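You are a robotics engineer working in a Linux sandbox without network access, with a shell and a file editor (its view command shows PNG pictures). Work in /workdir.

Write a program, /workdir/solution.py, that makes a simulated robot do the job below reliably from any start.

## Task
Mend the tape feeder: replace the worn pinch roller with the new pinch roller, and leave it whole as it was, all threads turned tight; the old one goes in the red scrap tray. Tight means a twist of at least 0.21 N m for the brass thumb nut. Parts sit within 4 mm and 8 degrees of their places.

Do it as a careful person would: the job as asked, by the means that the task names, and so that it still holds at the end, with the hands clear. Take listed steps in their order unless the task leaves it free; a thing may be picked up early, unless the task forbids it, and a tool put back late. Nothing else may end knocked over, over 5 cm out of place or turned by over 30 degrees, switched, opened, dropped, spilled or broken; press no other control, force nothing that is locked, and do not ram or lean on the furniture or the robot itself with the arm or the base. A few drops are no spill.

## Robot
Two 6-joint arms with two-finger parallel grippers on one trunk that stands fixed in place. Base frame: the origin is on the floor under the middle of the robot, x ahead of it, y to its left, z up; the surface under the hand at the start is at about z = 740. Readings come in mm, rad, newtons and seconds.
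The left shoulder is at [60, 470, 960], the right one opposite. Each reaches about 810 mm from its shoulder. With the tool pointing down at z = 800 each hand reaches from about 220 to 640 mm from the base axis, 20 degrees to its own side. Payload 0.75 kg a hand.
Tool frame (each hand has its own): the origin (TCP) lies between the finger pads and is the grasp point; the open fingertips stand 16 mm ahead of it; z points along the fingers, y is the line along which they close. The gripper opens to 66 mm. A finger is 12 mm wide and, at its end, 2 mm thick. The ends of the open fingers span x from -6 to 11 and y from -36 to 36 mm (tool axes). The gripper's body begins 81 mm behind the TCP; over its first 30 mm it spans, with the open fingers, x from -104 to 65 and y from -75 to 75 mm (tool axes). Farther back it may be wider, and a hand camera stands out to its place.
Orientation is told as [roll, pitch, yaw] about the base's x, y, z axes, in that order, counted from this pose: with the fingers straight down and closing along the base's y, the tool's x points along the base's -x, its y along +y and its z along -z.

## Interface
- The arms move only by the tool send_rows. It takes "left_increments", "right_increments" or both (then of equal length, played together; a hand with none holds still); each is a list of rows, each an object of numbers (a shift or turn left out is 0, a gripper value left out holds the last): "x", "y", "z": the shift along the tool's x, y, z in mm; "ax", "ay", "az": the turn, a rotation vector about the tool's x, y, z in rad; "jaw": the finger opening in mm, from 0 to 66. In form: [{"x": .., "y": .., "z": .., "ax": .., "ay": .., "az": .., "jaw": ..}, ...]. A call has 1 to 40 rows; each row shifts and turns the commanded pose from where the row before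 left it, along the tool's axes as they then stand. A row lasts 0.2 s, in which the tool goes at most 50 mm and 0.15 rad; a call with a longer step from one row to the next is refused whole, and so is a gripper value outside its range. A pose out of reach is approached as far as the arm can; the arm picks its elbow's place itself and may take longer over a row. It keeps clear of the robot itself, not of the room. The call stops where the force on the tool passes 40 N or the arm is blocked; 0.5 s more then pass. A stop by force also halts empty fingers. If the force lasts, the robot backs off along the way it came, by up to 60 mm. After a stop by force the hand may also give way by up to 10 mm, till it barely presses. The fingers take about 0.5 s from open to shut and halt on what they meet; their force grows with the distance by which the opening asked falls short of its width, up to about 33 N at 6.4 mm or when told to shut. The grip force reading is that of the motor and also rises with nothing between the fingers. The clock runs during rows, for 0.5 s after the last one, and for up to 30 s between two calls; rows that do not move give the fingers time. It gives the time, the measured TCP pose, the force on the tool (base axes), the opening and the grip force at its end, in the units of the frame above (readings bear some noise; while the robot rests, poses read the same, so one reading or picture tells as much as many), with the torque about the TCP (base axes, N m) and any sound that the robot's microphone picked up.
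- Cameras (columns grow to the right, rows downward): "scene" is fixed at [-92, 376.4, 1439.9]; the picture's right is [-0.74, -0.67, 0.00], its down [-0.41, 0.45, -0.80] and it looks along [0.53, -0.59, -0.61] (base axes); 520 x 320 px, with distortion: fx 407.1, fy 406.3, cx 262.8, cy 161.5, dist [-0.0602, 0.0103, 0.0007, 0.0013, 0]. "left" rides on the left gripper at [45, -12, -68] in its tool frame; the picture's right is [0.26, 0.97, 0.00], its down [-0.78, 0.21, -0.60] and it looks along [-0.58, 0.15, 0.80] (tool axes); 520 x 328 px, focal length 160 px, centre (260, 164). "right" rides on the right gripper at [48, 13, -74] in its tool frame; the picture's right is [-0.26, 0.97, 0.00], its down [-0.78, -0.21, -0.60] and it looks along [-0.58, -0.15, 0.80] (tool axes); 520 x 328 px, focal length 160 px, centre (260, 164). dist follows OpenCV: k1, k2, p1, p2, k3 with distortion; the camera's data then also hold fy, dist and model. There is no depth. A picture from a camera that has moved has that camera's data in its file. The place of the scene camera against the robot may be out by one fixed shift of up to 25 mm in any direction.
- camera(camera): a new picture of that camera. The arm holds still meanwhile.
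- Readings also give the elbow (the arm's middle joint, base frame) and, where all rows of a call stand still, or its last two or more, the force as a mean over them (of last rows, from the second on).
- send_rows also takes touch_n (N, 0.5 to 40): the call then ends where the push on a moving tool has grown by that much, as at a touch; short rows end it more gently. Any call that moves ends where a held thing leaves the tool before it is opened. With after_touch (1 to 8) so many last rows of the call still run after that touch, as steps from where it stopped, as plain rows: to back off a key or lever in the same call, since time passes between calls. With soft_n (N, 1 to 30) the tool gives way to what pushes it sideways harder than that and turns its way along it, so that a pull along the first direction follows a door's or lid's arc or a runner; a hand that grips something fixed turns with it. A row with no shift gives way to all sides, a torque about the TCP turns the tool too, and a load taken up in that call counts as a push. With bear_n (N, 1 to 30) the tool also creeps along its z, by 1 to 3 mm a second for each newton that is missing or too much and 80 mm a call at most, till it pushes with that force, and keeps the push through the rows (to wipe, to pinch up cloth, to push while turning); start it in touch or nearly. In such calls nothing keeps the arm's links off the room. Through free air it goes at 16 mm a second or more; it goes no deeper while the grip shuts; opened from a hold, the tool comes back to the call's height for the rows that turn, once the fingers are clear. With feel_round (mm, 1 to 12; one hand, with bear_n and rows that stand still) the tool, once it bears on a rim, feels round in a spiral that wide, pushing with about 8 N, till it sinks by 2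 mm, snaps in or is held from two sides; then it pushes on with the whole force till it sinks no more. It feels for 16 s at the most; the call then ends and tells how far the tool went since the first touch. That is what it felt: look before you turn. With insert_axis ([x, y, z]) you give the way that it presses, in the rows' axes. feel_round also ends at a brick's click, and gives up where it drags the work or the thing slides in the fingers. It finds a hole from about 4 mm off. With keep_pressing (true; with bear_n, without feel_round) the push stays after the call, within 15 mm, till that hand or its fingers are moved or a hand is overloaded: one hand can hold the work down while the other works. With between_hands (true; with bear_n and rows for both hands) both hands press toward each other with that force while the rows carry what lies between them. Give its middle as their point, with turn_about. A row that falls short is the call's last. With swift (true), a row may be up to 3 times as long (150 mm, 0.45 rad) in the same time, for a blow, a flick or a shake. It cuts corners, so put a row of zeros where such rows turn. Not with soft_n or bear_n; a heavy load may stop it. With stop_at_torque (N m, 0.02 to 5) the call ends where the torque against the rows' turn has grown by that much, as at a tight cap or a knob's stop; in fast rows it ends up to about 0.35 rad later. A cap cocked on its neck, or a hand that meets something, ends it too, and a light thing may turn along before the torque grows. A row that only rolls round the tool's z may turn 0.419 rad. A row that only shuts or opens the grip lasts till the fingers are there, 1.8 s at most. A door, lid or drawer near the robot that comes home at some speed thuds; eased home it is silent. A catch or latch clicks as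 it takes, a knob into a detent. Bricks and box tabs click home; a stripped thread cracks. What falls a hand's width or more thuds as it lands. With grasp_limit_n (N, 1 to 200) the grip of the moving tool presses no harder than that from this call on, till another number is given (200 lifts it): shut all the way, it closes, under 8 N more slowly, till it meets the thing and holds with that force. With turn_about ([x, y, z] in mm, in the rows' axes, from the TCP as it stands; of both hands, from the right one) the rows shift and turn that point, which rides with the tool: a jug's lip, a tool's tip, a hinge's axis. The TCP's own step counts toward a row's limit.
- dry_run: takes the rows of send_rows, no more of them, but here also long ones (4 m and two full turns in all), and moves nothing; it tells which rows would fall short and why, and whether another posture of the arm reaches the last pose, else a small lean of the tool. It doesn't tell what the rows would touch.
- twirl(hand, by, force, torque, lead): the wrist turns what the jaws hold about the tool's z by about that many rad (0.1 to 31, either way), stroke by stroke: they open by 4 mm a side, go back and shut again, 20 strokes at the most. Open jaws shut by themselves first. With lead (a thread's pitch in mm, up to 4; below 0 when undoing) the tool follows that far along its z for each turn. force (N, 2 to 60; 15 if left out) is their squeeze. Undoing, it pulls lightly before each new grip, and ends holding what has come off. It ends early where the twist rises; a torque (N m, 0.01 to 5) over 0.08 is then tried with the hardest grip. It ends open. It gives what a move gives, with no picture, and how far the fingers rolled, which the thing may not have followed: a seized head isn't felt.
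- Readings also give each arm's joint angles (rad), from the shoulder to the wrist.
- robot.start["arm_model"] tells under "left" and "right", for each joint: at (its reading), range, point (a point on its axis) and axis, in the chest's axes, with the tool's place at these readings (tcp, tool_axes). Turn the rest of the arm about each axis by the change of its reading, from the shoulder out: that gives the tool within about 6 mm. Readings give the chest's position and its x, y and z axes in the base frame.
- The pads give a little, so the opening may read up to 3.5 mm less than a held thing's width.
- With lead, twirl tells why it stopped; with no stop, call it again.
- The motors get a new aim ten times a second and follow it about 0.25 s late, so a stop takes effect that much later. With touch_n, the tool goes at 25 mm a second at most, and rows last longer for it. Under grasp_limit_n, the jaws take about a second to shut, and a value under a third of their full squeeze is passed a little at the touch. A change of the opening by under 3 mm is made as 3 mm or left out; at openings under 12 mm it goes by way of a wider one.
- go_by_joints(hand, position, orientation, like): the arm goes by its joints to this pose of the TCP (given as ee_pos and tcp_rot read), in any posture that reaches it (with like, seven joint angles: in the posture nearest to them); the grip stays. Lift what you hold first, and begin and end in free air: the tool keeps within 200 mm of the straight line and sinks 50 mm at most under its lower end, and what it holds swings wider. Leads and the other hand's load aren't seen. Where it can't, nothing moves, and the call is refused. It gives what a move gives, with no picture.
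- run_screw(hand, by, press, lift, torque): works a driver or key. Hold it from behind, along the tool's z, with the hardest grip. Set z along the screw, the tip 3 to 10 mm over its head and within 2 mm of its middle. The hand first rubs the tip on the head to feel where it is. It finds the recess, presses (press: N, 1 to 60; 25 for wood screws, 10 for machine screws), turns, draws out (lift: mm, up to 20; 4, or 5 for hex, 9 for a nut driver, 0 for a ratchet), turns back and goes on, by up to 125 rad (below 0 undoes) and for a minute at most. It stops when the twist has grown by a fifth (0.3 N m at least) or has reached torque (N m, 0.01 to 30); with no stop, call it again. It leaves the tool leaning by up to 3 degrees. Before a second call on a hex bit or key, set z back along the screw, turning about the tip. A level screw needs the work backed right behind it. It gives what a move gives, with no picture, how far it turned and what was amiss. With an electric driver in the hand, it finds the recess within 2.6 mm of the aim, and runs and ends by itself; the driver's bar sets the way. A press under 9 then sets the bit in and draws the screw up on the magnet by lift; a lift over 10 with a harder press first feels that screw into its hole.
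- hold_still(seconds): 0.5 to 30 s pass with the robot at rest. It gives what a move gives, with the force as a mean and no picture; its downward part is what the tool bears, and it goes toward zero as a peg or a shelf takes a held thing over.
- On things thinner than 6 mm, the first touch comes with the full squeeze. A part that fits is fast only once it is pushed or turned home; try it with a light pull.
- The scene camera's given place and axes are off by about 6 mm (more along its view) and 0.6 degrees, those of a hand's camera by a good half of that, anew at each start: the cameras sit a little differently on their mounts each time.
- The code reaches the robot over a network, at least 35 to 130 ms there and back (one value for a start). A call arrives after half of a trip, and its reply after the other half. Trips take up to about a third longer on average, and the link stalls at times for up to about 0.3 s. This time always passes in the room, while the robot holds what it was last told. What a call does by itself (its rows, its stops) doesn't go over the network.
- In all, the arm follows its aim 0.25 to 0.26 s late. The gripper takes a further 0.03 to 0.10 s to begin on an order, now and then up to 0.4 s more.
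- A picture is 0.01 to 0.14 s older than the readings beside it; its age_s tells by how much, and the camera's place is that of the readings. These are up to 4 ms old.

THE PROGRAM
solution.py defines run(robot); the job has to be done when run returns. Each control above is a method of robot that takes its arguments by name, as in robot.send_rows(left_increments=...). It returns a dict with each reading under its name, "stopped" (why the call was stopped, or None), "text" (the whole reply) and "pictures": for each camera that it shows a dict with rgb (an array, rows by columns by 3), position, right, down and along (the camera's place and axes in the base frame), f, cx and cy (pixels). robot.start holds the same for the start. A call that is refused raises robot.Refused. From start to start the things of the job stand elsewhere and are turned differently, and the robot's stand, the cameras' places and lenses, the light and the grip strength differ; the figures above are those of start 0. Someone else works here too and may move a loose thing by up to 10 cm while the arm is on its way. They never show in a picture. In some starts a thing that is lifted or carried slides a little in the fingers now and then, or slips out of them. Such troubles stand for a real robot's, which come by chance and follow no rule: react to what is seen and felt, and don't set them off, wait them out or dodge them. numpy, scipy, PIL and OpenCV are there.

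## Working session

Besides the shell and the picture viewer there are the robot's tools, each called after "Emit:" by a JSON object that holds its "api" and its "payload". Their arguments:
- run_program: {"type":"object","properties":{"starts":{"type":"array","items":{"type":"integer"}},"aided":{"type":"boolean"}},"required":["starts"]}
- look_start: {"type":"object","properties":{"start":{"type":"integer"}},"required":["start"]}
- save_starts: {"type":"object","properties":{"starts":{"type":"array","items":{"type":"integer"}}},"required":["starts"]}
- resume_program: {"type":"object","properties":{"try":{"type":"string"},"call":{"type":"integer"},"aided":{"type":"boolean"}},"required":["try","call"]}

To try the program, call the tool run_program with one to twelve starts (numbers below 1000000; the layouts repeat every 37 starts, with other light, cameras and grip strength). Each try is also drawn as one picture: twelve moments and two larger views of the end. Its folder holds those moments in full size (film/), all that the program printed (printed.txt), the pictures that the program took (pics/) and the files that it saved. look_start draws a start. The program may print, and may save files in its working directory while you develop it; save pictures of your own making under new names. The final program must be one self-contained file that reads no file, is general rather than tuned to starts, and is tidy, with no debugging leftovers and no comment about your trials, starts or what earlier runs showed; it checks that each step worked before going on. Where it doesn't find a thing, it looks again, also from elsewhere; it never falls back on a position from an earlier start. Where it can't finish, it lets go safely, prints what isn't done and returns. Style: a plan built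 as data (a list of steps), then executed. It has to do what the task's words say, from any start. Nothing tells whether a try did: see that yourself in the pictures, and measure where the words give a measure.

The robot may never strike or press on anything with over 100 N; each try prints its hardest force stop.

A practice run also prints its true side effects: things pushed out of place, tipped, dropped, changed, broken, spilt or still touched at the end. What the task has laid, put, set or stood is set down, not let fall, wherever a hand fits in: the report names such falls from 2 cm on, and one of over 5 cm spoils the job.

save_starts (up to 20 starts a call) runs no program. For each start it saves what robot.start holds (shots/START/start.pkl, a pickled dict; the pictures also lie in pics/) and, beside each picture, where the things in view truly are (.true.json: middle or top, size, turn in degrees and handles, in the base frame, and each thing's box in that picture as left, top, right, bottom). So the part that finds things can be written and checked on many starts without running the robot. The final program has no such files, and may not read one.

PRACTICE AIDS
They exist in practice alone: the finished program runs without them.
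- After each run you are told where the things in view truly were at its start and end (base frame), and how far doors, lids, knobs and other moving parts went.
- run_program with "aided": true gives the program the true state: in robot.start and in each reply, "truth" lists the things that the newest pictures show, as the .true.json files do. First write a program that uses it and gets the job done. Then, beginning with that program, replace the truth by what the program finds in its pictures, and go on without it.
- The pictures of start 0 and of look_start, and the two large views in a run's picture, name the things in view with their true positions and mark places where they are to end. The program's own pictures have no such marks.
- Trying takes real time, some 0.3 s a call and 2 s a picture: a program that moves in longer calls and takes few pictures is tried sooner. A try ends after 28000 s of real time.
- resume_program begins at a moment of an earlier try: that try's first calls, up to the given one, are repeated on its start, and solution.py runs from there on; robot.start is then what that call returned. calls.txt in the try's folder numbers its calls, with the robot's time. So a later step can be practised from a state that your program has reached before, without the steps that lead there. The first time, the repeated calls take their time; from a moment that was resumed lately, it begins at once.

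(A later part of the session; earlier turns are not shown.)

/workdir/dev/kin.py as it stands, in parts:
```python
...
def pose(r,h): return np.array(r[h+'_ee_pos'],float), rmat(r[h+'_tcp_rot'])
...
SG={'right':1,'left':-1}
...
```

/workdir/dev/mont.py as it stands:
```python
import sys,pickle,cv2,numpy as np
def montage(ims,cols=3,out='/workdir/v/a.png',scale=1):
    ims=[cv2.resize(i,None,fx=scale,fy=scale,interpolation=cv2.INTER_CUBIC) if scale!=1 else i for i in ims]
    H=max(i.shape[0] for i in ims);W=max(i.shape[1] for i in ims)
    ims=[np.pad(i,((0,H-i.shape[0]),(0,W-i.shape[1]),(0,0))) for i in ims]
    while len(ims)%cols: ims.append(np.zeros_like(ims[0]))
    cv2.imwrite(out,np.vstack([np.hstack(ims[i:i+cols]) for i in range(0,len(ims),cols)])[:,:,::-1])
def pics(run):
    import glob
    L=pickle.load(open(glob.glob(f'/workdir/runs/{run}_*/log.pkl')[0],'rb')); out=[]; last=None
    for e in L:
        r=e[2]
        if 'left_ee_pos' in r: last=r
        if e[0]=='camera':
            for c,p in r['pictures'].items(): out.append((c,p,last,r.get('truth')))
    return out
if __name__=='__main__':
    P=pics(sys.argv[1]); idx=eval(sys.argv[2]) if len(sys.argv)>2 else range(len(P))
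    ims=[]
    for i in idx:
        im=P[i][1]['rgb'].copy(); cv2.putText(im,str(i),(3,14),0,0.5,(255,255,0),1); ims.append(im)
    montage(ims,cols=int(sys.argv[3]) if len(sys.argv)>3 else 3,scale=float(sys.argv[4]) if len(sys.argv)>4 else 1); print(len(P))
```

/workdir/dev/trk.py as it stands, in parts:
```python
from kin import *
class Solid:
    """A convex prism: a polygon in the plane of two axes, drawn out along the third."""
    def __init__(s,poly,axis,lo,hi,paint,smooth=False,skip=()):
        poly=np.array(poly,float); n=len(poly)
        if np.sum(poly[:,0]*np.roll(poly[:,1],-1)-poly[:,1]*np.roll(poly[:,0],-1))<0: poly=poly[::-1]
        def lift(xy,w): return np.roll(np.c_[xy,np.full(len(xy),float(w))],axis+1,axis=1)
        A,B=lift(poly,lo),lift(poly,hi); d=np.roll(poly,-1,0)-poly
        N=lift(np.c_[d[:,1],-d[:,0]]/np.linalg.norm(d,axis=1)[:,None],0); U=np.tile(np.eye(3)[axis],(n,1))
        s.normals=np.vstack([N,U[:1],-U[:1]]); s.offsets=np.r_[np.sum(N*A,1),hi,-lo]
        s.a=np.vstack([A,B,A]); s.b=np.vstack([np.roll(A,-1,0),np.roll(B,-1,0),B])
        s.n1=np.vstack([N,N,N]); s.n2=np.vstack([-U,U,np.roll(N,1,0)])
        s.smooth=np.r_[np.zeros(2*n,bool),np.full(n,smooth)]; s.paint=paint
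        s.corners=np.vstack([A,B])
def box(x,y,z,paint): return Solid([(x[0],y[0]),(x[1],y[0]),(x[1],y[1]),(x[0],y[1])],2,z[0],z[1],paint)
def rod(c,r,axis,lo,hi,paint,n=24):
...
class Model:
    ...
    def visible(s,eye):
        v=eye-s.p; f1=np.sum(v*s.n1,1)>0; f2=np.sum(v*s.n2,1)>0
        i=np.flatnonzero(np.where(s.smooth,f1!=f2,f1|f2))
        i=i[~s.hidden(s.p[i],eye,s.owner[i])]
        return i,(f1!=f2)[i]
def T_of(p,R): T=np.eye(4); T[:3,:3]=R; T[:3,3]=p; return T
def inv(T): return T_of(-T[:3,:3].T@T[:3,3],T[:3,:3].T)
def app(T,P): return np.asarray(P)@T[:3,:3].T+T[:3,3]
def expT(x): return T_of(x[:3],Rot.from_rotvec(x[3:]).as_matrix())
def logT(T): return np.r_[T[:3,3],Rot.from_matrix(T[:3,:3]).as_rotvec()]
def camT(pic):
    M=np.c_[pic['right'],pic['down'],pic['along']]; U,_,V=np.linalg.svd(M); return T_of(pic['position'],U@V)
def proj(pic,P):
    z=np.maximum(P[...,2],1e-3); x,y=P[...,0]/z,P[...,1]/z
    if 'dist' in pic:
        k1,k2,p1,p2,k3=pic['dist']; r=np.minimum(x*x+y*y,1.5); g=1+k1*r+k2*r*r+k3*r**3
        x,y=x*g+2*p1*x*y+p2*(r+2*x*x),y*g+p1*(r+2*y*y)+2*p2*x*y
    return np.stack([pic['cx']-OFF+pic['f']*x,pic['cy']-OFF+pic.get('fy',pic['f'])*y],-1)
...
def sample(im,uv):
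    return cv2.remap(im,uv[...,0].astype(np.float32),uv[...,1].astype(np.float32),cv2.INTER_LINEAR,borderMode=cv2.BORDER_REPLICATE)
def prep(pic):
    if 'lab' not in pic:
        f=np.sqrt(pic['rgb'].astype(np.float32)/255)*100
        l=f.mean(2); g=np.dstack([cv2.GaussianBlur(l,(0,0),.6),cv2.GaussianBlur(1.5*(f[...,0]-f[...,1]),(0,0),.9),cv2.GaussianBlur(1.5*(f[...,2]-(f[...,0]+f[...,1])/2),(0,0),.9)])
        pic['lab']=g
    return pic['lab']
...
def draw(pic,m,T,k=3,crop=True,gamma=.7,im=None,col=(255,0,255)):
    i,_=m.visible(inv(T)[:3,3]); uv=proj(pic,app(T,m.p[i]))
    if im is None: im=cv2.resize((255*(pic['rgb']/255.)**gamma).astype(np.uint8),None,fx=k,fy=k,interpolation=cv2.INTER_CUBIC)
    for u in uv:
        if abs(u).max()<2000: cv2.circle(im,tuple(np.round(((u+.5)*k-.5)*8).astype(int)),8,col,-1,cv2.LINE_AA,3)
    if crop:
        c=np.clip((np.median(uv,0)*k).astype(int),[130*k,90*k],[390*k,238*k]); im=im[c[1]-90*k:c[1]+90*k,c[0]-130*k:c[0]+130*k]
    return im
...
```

View /workdir/v/a.png

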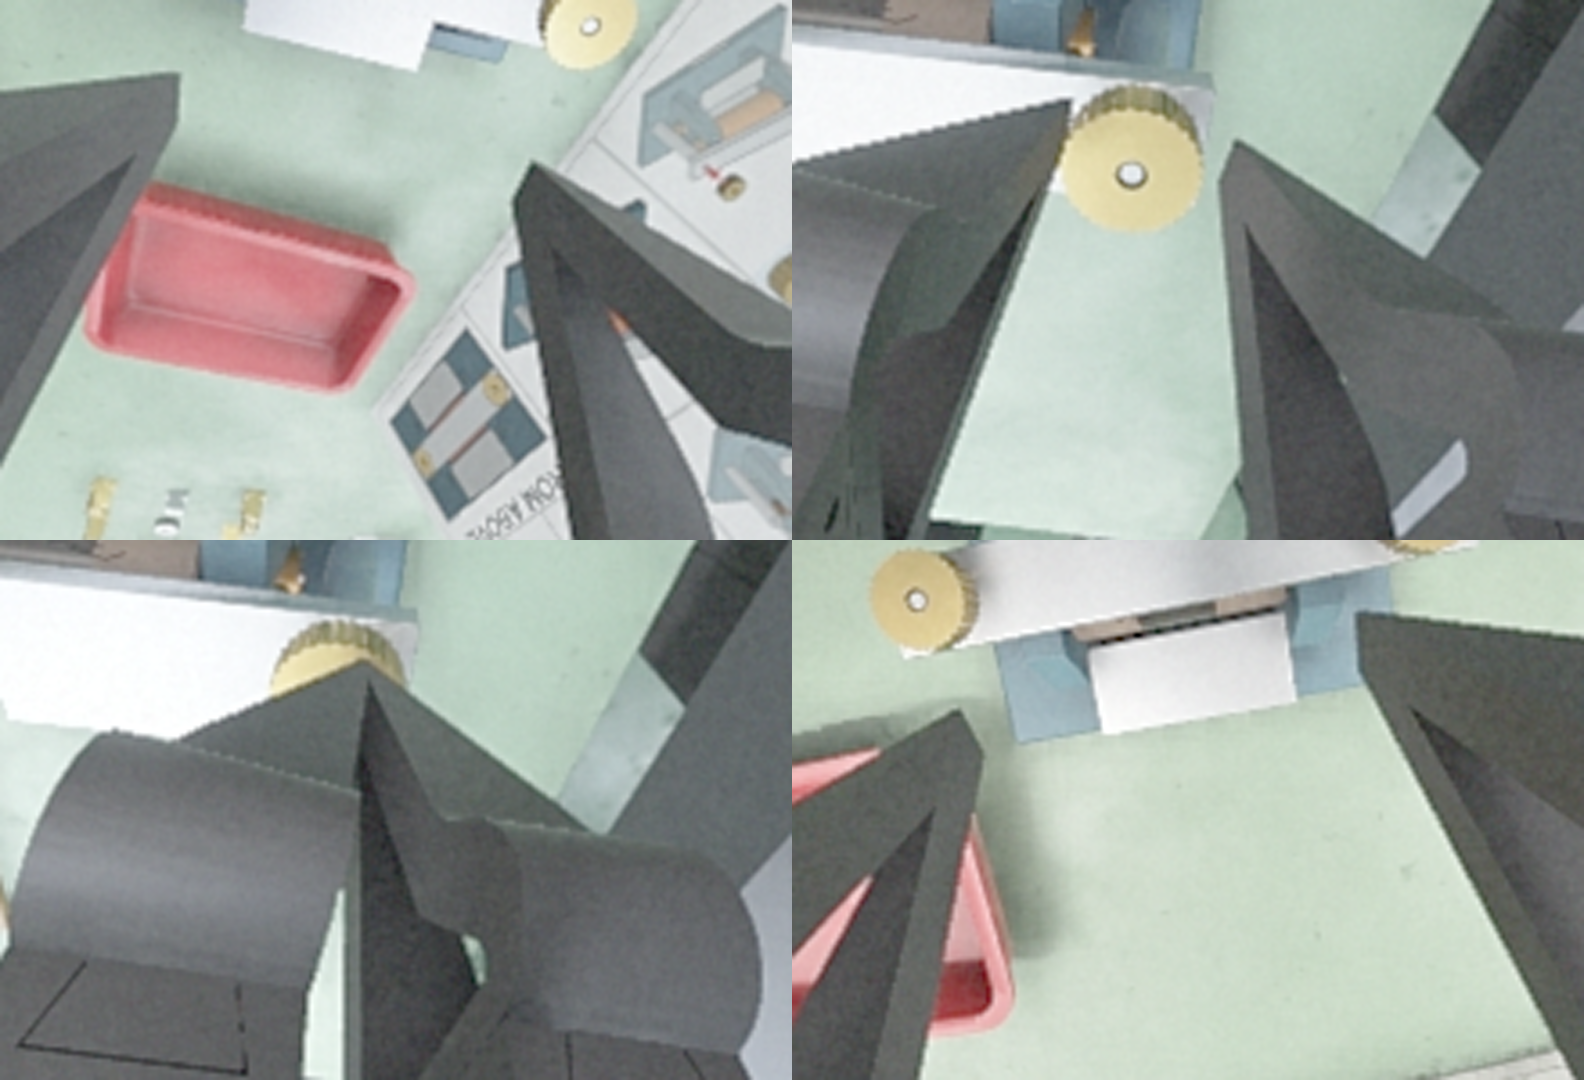

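```bash
cd /workdir/dev; sed -i "s#glob.glob(f'/workdir/runs/{run}_\*/log.pkl')#glob.glob(f'/workdir/runs/{run}/log.pkl' if '_' in run else f'/workdir/runs/{run}_*/log.pkl')#" mont.py
python3 - <<'EOF'
s=open('trk.py').read()
a=s.index('class Solid:'); b=s.index('def box(')
s=s[:a]+'''class Solid:
    def __init__(s,A,B,paint,smooth=False):
        A,B=np.array(A,float),np.array(B,float); n=len(A); c=(A.mean(0)+B.mean(0))/2
        def out(N,P): N=N/np.linalg.norm(N,axis=1)[:,None]; return N*np.sign(np.sum(N*(P-c),1))[:,None]
        N=out(np.cross(np.roll(A,-1,0)-A,B-A),A)
        U,V=[np.tile(out(np.cross(X[1]-X[0],X[2]-X[1])[None],X[:1]),(n,1)) for X in (A,B)]
        s.normals=np.vstack([N,U[:1],V[:1]]); s.offsets=np.sum(s.normals*np.vstack([A,A[:1],B[:1]]),1)
        s.a=np.vstack([A,B,A]); s.b=np.vstack([np.roll(A,-1,0),np.roll(B,-1,0),B])
        s.n1=np.vstack([N,N,N]); s.n2=np.vstack([U,V,np.roll(N,1,0)])
        s.smooth=np.r_[np.zeros(2*n,bool),np.full(n,smooth)]; s.paint=paint; s.corners=np.vstack([A,B])
def prism(poly,axis,lo,hi,paint,smooth=False):
    return Solid(*[np.roll(np.c_[np.array(poly,float),np.full(len(poly),float(w))],axis+1,axis=1) for w in (lo,hi)],paint,smooth)
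'''+s[b:].replace('Solid(','prism(')
s+='''
FP=dict(x0=-6,x1=6,a0=.1,a1=.1,t=2,b=.35,y=0,sk=0,zt=16)
def fingers(P,jaw,length=40):
    P=type('P',(),P); S=[]
    for s in (-1,1):
        def ring(d):
            y0=jaw/2+P.y+P.sk*d; y1=jaw/2+P.t+P.b*d; x0=P.x0-P.a0*d; x1=P.x1+P.a1*d; z=P.zt-d
            return [(x0,s*y0,z),(x1,s*y0,z),(x1,s*y1,z),(x0,s*y1,z)]
        S.append(Solid(ring(0),ring(length),'black'))
    return S
'''
open('trk.py','w').write(s)
EOF
cat > t2.py <<'EOF'
from trk import *; from mont import *
P=pics('005_start3'); ims=[]
for k in (0,2,3,14,16,17):
    h,pic,r,_=P[k]; T=inv(camT(pic))@T_of(*pose(r,h)); m=Model(fingers(FP,r[h+'_opening']),gap=1.5)
    ims.append(draw(pic,m,T,crop=False,gamma=.5)[270:810,400:1180])
montage(ims,cols=2)
EOF
python3 t2.py
```

```text
(no output)
```

View /workdir/v/a.png

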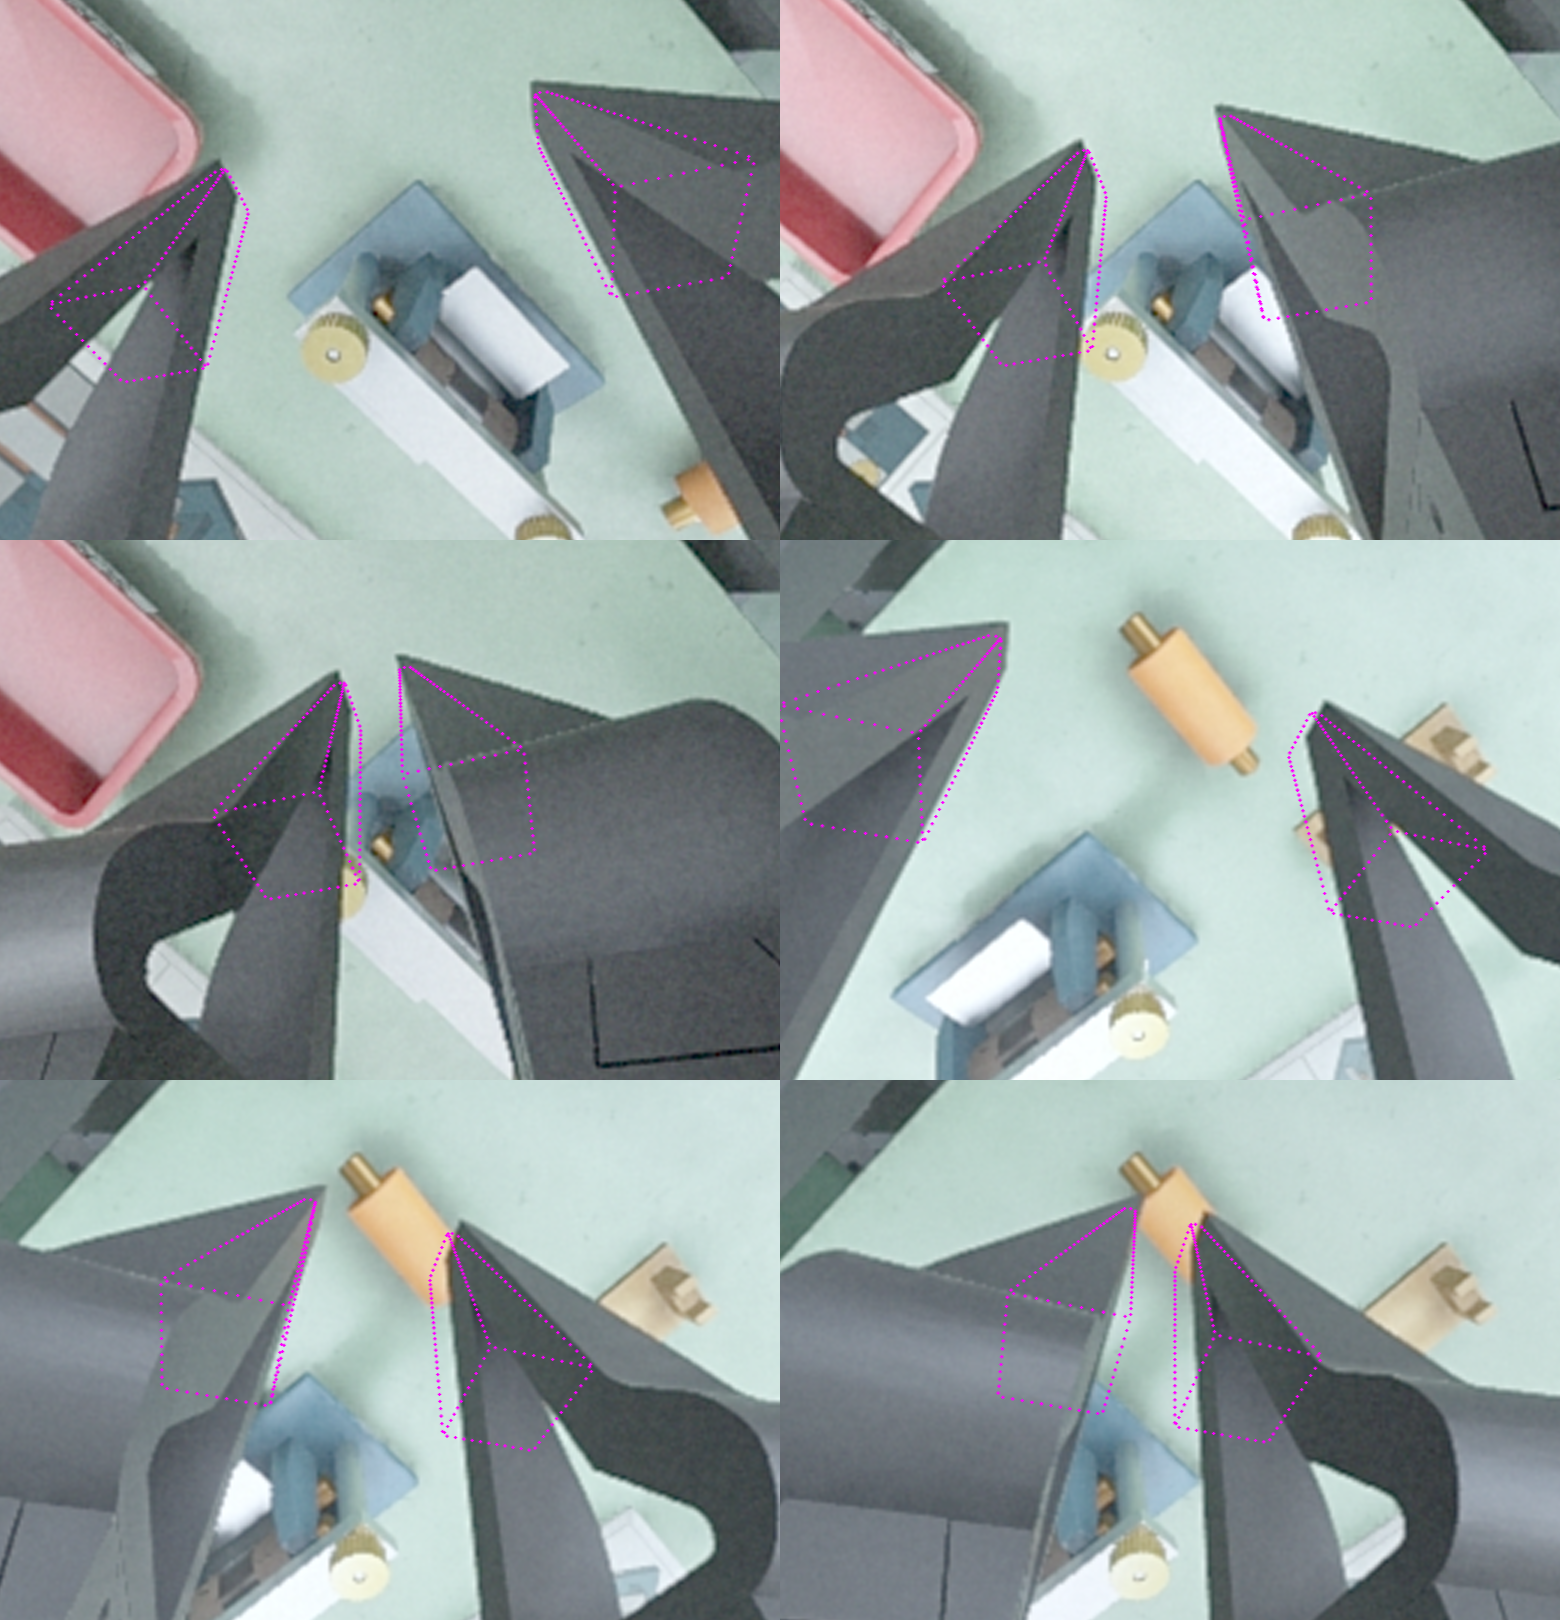

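```bash
cd /workdir/dev; cat > t2.py <<'EOF'
from trk import *; from mont import *
def fmatch(pic,m,T,reach):
    # silhouette only, dark inside
    im=prep(pic)[...,0]; i,sil=m.visible(inv(T)[:3,3]); i=i[sil]; i=i[m.p[i][:,2]>-23]
    uv=proj(pic,app(T,m.p[i])); t=proj(pic,app(T,m.p[i]+m.t[i]*.5))-uv; t/=np.linalg.norm(t,axis=1)[:,None]; n=np.c_[-t[:,1],t[:,0]]
    c=proj(pic,app(T,np.array([o.corners.mean(0) for o in m.solids])))[m.owner[i]]; n*=np.sign(np.sum((uv-c)*n,1))[:,None]
    s=np.arange(-reach-1,reach+1.01,.5); G=uv[:,None]+s[None,:,None]*n[:,None]
    prof=sample(im,G); g=prof[:,2:]-prof[:,:-2]; s=s[1:-1]
    k=g[:,1:-1].argmax(1)+1; r=np.arange(len(i)); a,b,c=g[r,k-1],g[r,k],g[r,k+1]
    d=s[k]+.25*np.clip((a-c)/np.minimum(a-2*b+c,-1e-6),-1,1)
    return i,uv+d[:,None]*n,n,np.clip((b-5)/5,0,1)
if __name__=='__main__':
  G=[]
  for s in (0,3,15,16,18,22):
    P=pics(f'005_start{s}')
    for h in SG:
        L=[p for p in P if p[0]==h][:5]
        T=inv(camT(L[0][1]))@T_of(*pose(L[0][2],h)); G.append([T,T,[(p[1],p[2][h+'_opening']) for p in L],s,h])
  FPn={**FP,'a1':.33,'a0':0.05,'b':.45,'x1':6.5,'sk':0.}
  free=['x1','a0','a1','t','b','y','sk']
  for reach in (14,10,8,6,4,3,2,2,2):
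    K=len(free); H=np.eye(K)*.1; g=np.zeros(K); keep=[]; rs=[]
    for v in G:
        T0,T,L=v[:3]; AA=np.diag(1/np.array([5,5,5,.004,.004,.004])**2); Ar=AA@logT(inv(T0)@T); AB=np.zeros((6,K))
        for pic,jaw in L:
            m=Model(fingers(FPn,jaw),gap=1.); i,uv,n,w=fmatch(pic,m,T,reach)
            res=lambda T,p:np.sum((proj(pic,app(T,p[i]))-uv)*n,1)
            r=res(T,m.p); A=np.stack([(res(T@expT(e*1e-4),m.p)-r)/1e-4 for e in np.eye(6)],1)
            B=np.stack([(res(T,Model(fingers({**FPn,f:FPn[f]+1e-4},jaw),counts=m.counts).p)-r)/1e-4 for f in free],1)
            ww=w/(1+(r/(.4*reach))**2)**2/4; AA=AA+A.T@(A*ww[:,None]); AB+=A.T@(B*ww[:,None]); Ar=Ar+A.T@(ww*r); H+=B.T@(B*ww[:,None]); g+=B.T@(ww*r); rs+=list(r[w>.5])
        AA=np.linalg.inv(AA); H-=AB.T@AA@AB; g-=AB.T@AA@Ar; keep.append((AA,AB,Ar))
    dx=-np.linalg.solve(H,g)
    for f,x in zip(free,dx): FPn[f]+=x
    for v,(AA,AB,Ar) in zip(G,keep): v[1]=v[1]@expT(-AA@(Ar+AB@dx))
    print(reach,np.median(np.abs(rs)),{k:round(float(x),3) for k,x in FPn.items()})
  for v in G: print(v[3:],np.round(inv(v[0])[:3,3],1),np.round(inv(v[1])[:3,3],1),np.round(np.degrees(logT(inv(v[0])@v[1])[3:]),2))
  pickle.dump({(v[3],v[4]):inv(v[1]) for v in G},open('/workdir/v/mounts.pkl','wb'))
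  montage([draw(v[2][k][0],Model(fingers(FPn,v[2][k][1]),gap=1.5),v[1],crop=False,gamma=.5)[270:650,400:1180] for v in G[1:3] for k in (0,3)],cols=2)
EOF
time python3 t2.py
```

```text
14 3.0528133735060874 {'x0': -6.0, 'x1': 4.216, 'a0': 0.267, 'a1': 0.241, 't': 3.111, 'b': 0.34, 'y': 0.365, 'sk': 0.064, 'zt': 16.0}
10 0.38490346819161325 {'x0': -6.0, 'x1': 3.664, 'a0': 0.335, 'a1': 0.214, 't': 2.211, 'b': 0.411, 'y': 0.148, 'sk': 0.089, 'zt': 16.0}
8 0.1163476631045264 {'x0': -6.0, 'x1': 3.69, 'a0': 0.361, 'a1': 0.205, 't': 1.927, 'b': 0.433, 'y': 0.108, 'sk': 0.1, 'zt': 16.0}
6 0.11706914007665005 {'x0': -6.0, 'x1': 3.712, 'a0': 0.363, 'a1': 0.204, 't': 1.883, 'b': 0.436, 'y': 0.101, 'sk': 0.102, 'zt': 16.0}
4 0.11770237237212658 {'x0': -6.0, 'x1': 3.717, 'a0': 0.361, 'a1': 0.203, 't': 1.873, 'b': 0.437, 'y': 0.095, 'sk': 0.101, 'zt': 16.0}
3 0.11267340183256935 {'x0': -6.0, 'x1': 3.719, 'a0': 0.36, 'a1': 0.203, 't': 1.875, 'b': 0.437, 'y': 0.09, 'sk': 0.1, 'zt': 16.0}
2 0.11210546642541687 {'x0': -6.0, 'x1': 3.712, 'a0': 0.359, 'a1': 0.203, 't': 1.875, 'b': 0.437, 'y': 0.084, 'sk': 0.1, 'zt': 16.0}
2 0.10924512147903034 {'x0': -6.0, 'x1': 3.707, 'a0': 0.358, 'a1': 0.203, 't': 1.878, 'b': 0.437, 'y': 0.084, 'sk': 0.099, 'zt': 16.0}
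2 0.10915251821279527 {'x0': -6.0, 'x1': 3.706, 'a0': 0.358, 'a1': 0.203, 't': 1.878, 'b': 0.437, 'y': 0.083, 'sk': 0.099, 'zt': 16.0}
[0, 'right'] [ 48.8  12.8 -74.5] [ 42.6  14.  -70.7] [ 0.09 -0.05 -0.13]
[0, 'left'] [ 45.1 -12.2 -68.2] [ 48.6 -12.8 -80.4] [-0.06 -0.06  0.03]
[3, 'right'] [ 48.7  12.9 -74.6] [ 44.1  13.6 -75.2] [ 0.04 -0.08 -0.04]
[3, 'left'] [ 49.3 -12.4 -74. ] [ 44.  -14.  -73.7] [0.02 0.09 0.01]
[15, 'right'] [ 48.7  12.6 -74.5] [ 44.7   9.7 -74.3] [ 0.01 -0.02 -0.13]
[15, 'left'] [ 48.3 -13.6 -74.3] [ 46.8 -12.7 -75.8] [0.04 0.08 0.05]
[16, 'right'] [ 48.6  12.7 -74.7] [ 44.8  13.1 -74.1] [ 0.16 -0.03 -0.04]
[16, 'left'] [ 48.  -13.1 -74.4] [ 45.7 -10.  -75. ] [-0.09  0.03  0.07]
[18, 'right'] [ 48.6  12.8 -74.3] [ 46.7  13.9 -82.7] [-0.06  0.06  0.09]
[18, 'left'] [ 48.6 -13.5 -74.4] [ 40.4 -14.3 -65.1] [-0.07  0.   -0.06]
[22, 'right'] [ 48.6  12.8 -74.4] [ 45.3  11.3 -73. ] [-0.01  0.05  0.01]
[22, 'left'] [ 48.2 -12.1 -74.2] [ 44.7 -11.2 -77.8] [ 0.1  -0.06  0.06]
real	0m7.838s
user	0m7.670s
sys	0m0.286s
```

View /workdir/v/a.png

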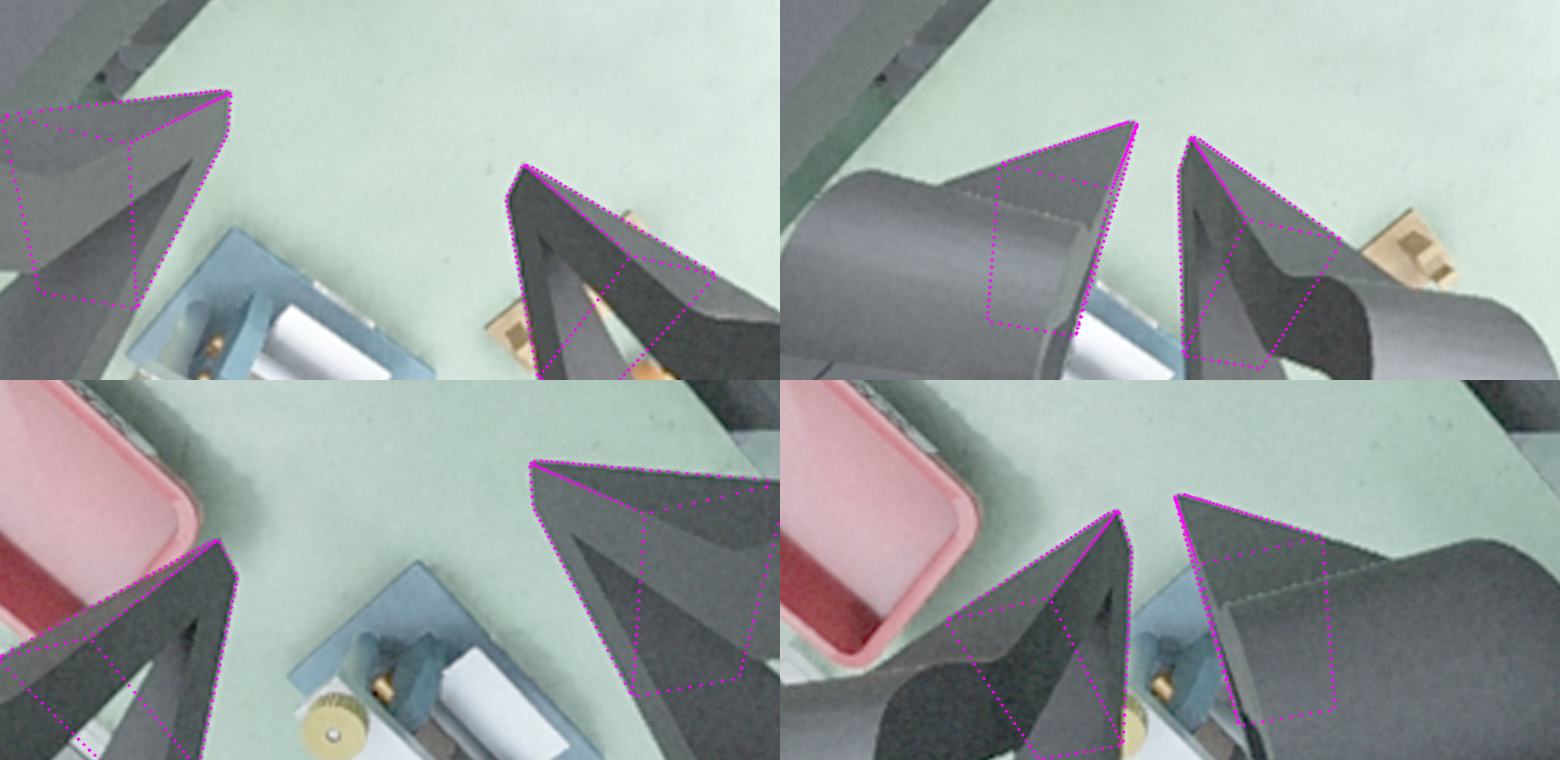

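```bash
cd /workdir; ls; ls dev runs v; cat dev/kin.py; cat dev/base0.py; cat dev/mont.py
```

```text
dev
pics
runs
shots
solution.py
start0
v
dev:
ba.py
base0.py
kin.py
layouts.py
mont.py
t1.py
t2.py
trk.py

runs:
003_start0
004_start11
005_start0
005_start15
005_start16
005_start18
005_start22
005_start3

v:
T004.pkl
a.png
a1.png
a2.png
b.png
mounts.pkl
import numpy as np, pickle, time, cv2
from scipy.spatial.transform import Rotation as Rot
R0=np.diag([-1.,1,-1])
def rmat(rpy): return Rot.from_euler('xyz',rpy).as_matrix()@R0
def rpy_of(R): return Rot.from_matrix(R@R0).as_euler('xyz')
def pose(r,h): return np.array(r[h+'_ee_pos'],float), rmat(r[h+'_tcp_rot'])
def Rz(a): c,s=np.cos(a),np.sin(a); return np.array([[c,-s,0],[s,c,0],[0,0,1.]])
def Ry(a): c,s=np.cos(a),np.sin(a); return np.array([[c,0,s],[0,1.,0],[-s,0,c]])
def Rx(a): c,s=np.cos(a),np.sin(a); return np.array([[1.,0,0],[0,c,-s],[0,s,c]])
SG={'right':1,'left':-1}
LA,LB,LF,LT=60.,300.,300.,199.8
def fk(h,q):
    s=SG[h]; A=Rz(s*q[0]); B=A@Ry(q[1]+q[2]); R=B@Rz(s*q[3])@Ry(q[4])@Rz(s*q[5])
    p=np.array([60,-470*s,960.])+A@Ry(q[1])@[LA,0,LB]+B[:,2]*LF+R[:,2]*LT
    return p,R
def ik(h,p,R,q6=0.):
    s=SG[h]; w=p-R[:,2]*LT-np.array([60,-470*s,960.])
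    q1=np.arctan2(w[1],w[0]); r=np.hypot(w[0],w[1]); d=np.hypot(r,w[2]); L=np.hypot(LA,LB); o=np.arctan2(LA,LB)
    c=np.clip((d*d-L*L-LF*LF)/(2*L*LF),-1,1); e=np.arccos(c)
    q2=np.arctan2(r,w[2])-np.arctan2(LF*np.sin(e),L+LF*np.cos(e))-o; q3=e+o
    M=(Rz(q1)@Ry(q2+q3)).T@R
    q5=np.arccos(np.clip(M[2,2],-1,1)); a=np.arctan2(M[1,2],M[0,2]); b=np.arctan2(M[2,1],-M[2,0])*s
    b=q6+(b-q6+np.pi)%(2*np.pi)-np.pi
    return np.array([s*q1,q2,q3,s*a,q5,b])
def joints(r,h): return np.delete(np.array(r[h+'_joint angles']),2)
def jac(h,q):
    p,R=fk(h,q); J=np.zeros((6,6))
    for i in range(6):
        d=np.zeros(6); d[i]=1e-6; p2,R2=fk(h,q+d)
        J[:3,i]=(p2-p)/1e-6; J[3:,i]=Rot.from_matrix(R2@R.T).as_rotvec()/1e-6
    return J
LOG=[]
def rows_between(p0,Ra,p1,Rb,step=30,astep=0.12,jaw=None,n=1):
    rv=Rot.from_matrix(Ra.T@Rb).as_rotvec(); d=p1-p0
    n=int(max(n,np.ceil(np.linalg.norm(d)/step),np.ceil(np.linalg.norm(rv)/astep)))
    rows=[];R=Ra
    for i in range(n):
        t=R.T@d/n; a=rv/n
        row=dict(x=t[0],y=t[1],z=t[2],ax=a[0],ay=a[1],az=a[2]); row={k:float(v) for k,v in row.items()}
        if jaw is not None: row['jaw']=jaw
        rows.append(row); R=R@Rot.from_rotvec(a).as_matrix()
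    return rows
class W:
    def __init__(s,robot):
        s.robot=robot; s.r=robot.start; s.cmd={h:pose(s.r,h) for h in SG}; LOG.append(('start',{},robot.start,dict(s.cmd)))
    def call(s,name,**k):
        r=getattr(s.robot,name)(**k); LOG.append((name,k,r,dict(s.cmd)))
        if 'left_ee_pos' in r: s.r=r
        return r
    def save(s): pickle.dump(LOG,open('log.pkl','wb'))
    def show(s,tag,h):
        r=s.r; q=joints(r,h); lag=ik(h,*s.cmd[h],q[5])-ik(h,*pose(r,h),q[5])
        print(tag,r['t'],r[h+'_ee_pos'],r[h+'_tcp_rot'],'lag',np.round(lag*1000).astype(int),'F',r[h+'_wrist_force'],r[h+'_ft_torque'],'op',r[h+'_opening'],r[h+'_grasp_force'],r['stopped'] or '')
    def to(s,h,p,R,tag='to',jaw=None,step=30,n=1,still=0,**k):
        p=np.array(p,float)
        if np.ndim(R)==1: R=rmat(R)
        rows=rows_between(*s.cmd[h],p,R,jaw=jaw,step=step,n=n)+[{}]*still; s.cmd[h]=(p,R)
        r=s.call('send_rows',**{h+'_increments':rows},**k); s.show('%s %s'%(tag,np.round(p,1)),h); return r
    def pic(s,h): return s.call('camera',camera=h)['pictures'][h]
import sys,pickle,cv2,numpy as np
def montage(ims,cols=3,out='/workdir/v/a.png',scale=1):
    ims=[cv2.resize(i,None,fx=scale,fy=scale,interpolation=cv2.INTER_CUBIC) if scale!=1 else i for i in ims]
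    H=max(i.shape[0] for i in ims);W=max(i.shape[1] for i in ims)
    ims=[np.pad(i,((0,H-i.shape[0]),(0,W-i.shape[1]),(0,0))) for i in ims]
    while len(ims)%cols: ims.append(np.zeros_like(ims[0]))
    cv2.imwrite(out,np.vstack([np.hstack(ims[i:i+cols]) for i in range(0,len(ims),cols)])[:,:,::-1])
def pics(run):
    import glob
    L=pickle.load(open(glob.glob(f'/workdir/runs/{run}/log.pkl' if '_' in run else f'/workdir/runs/{run}_*/log.pkl')[0],'rb')); out=[]; last=None
    for e in L:
        r=e[2]
        if 'left_ee_pos' in r: last=r
        if e[0]=='camera':
            for c,p in r['pictures'].items(): out.append((c,p,last,r.get('truth')))
    return out
if __name__=='__main__':
    P=pics(sys.argv[1]); idx=eval(sys.argv[2]) if len(sys.argv)>2 else range(len(P))
    ims=[]
    for i in idx:
        im=P[i][1]['rgb'].copy(); cv2.putText(im,str(i),(3,14),0,0.5,(255,255,0),1); ims.append(im)
    montage(ims,cols=int(sys.argv[3]) if len(sys.argv)>3 else 3,scale=float(sys.argv[4]) if len(sys.argv)>4 else 1); print(len(P))
```

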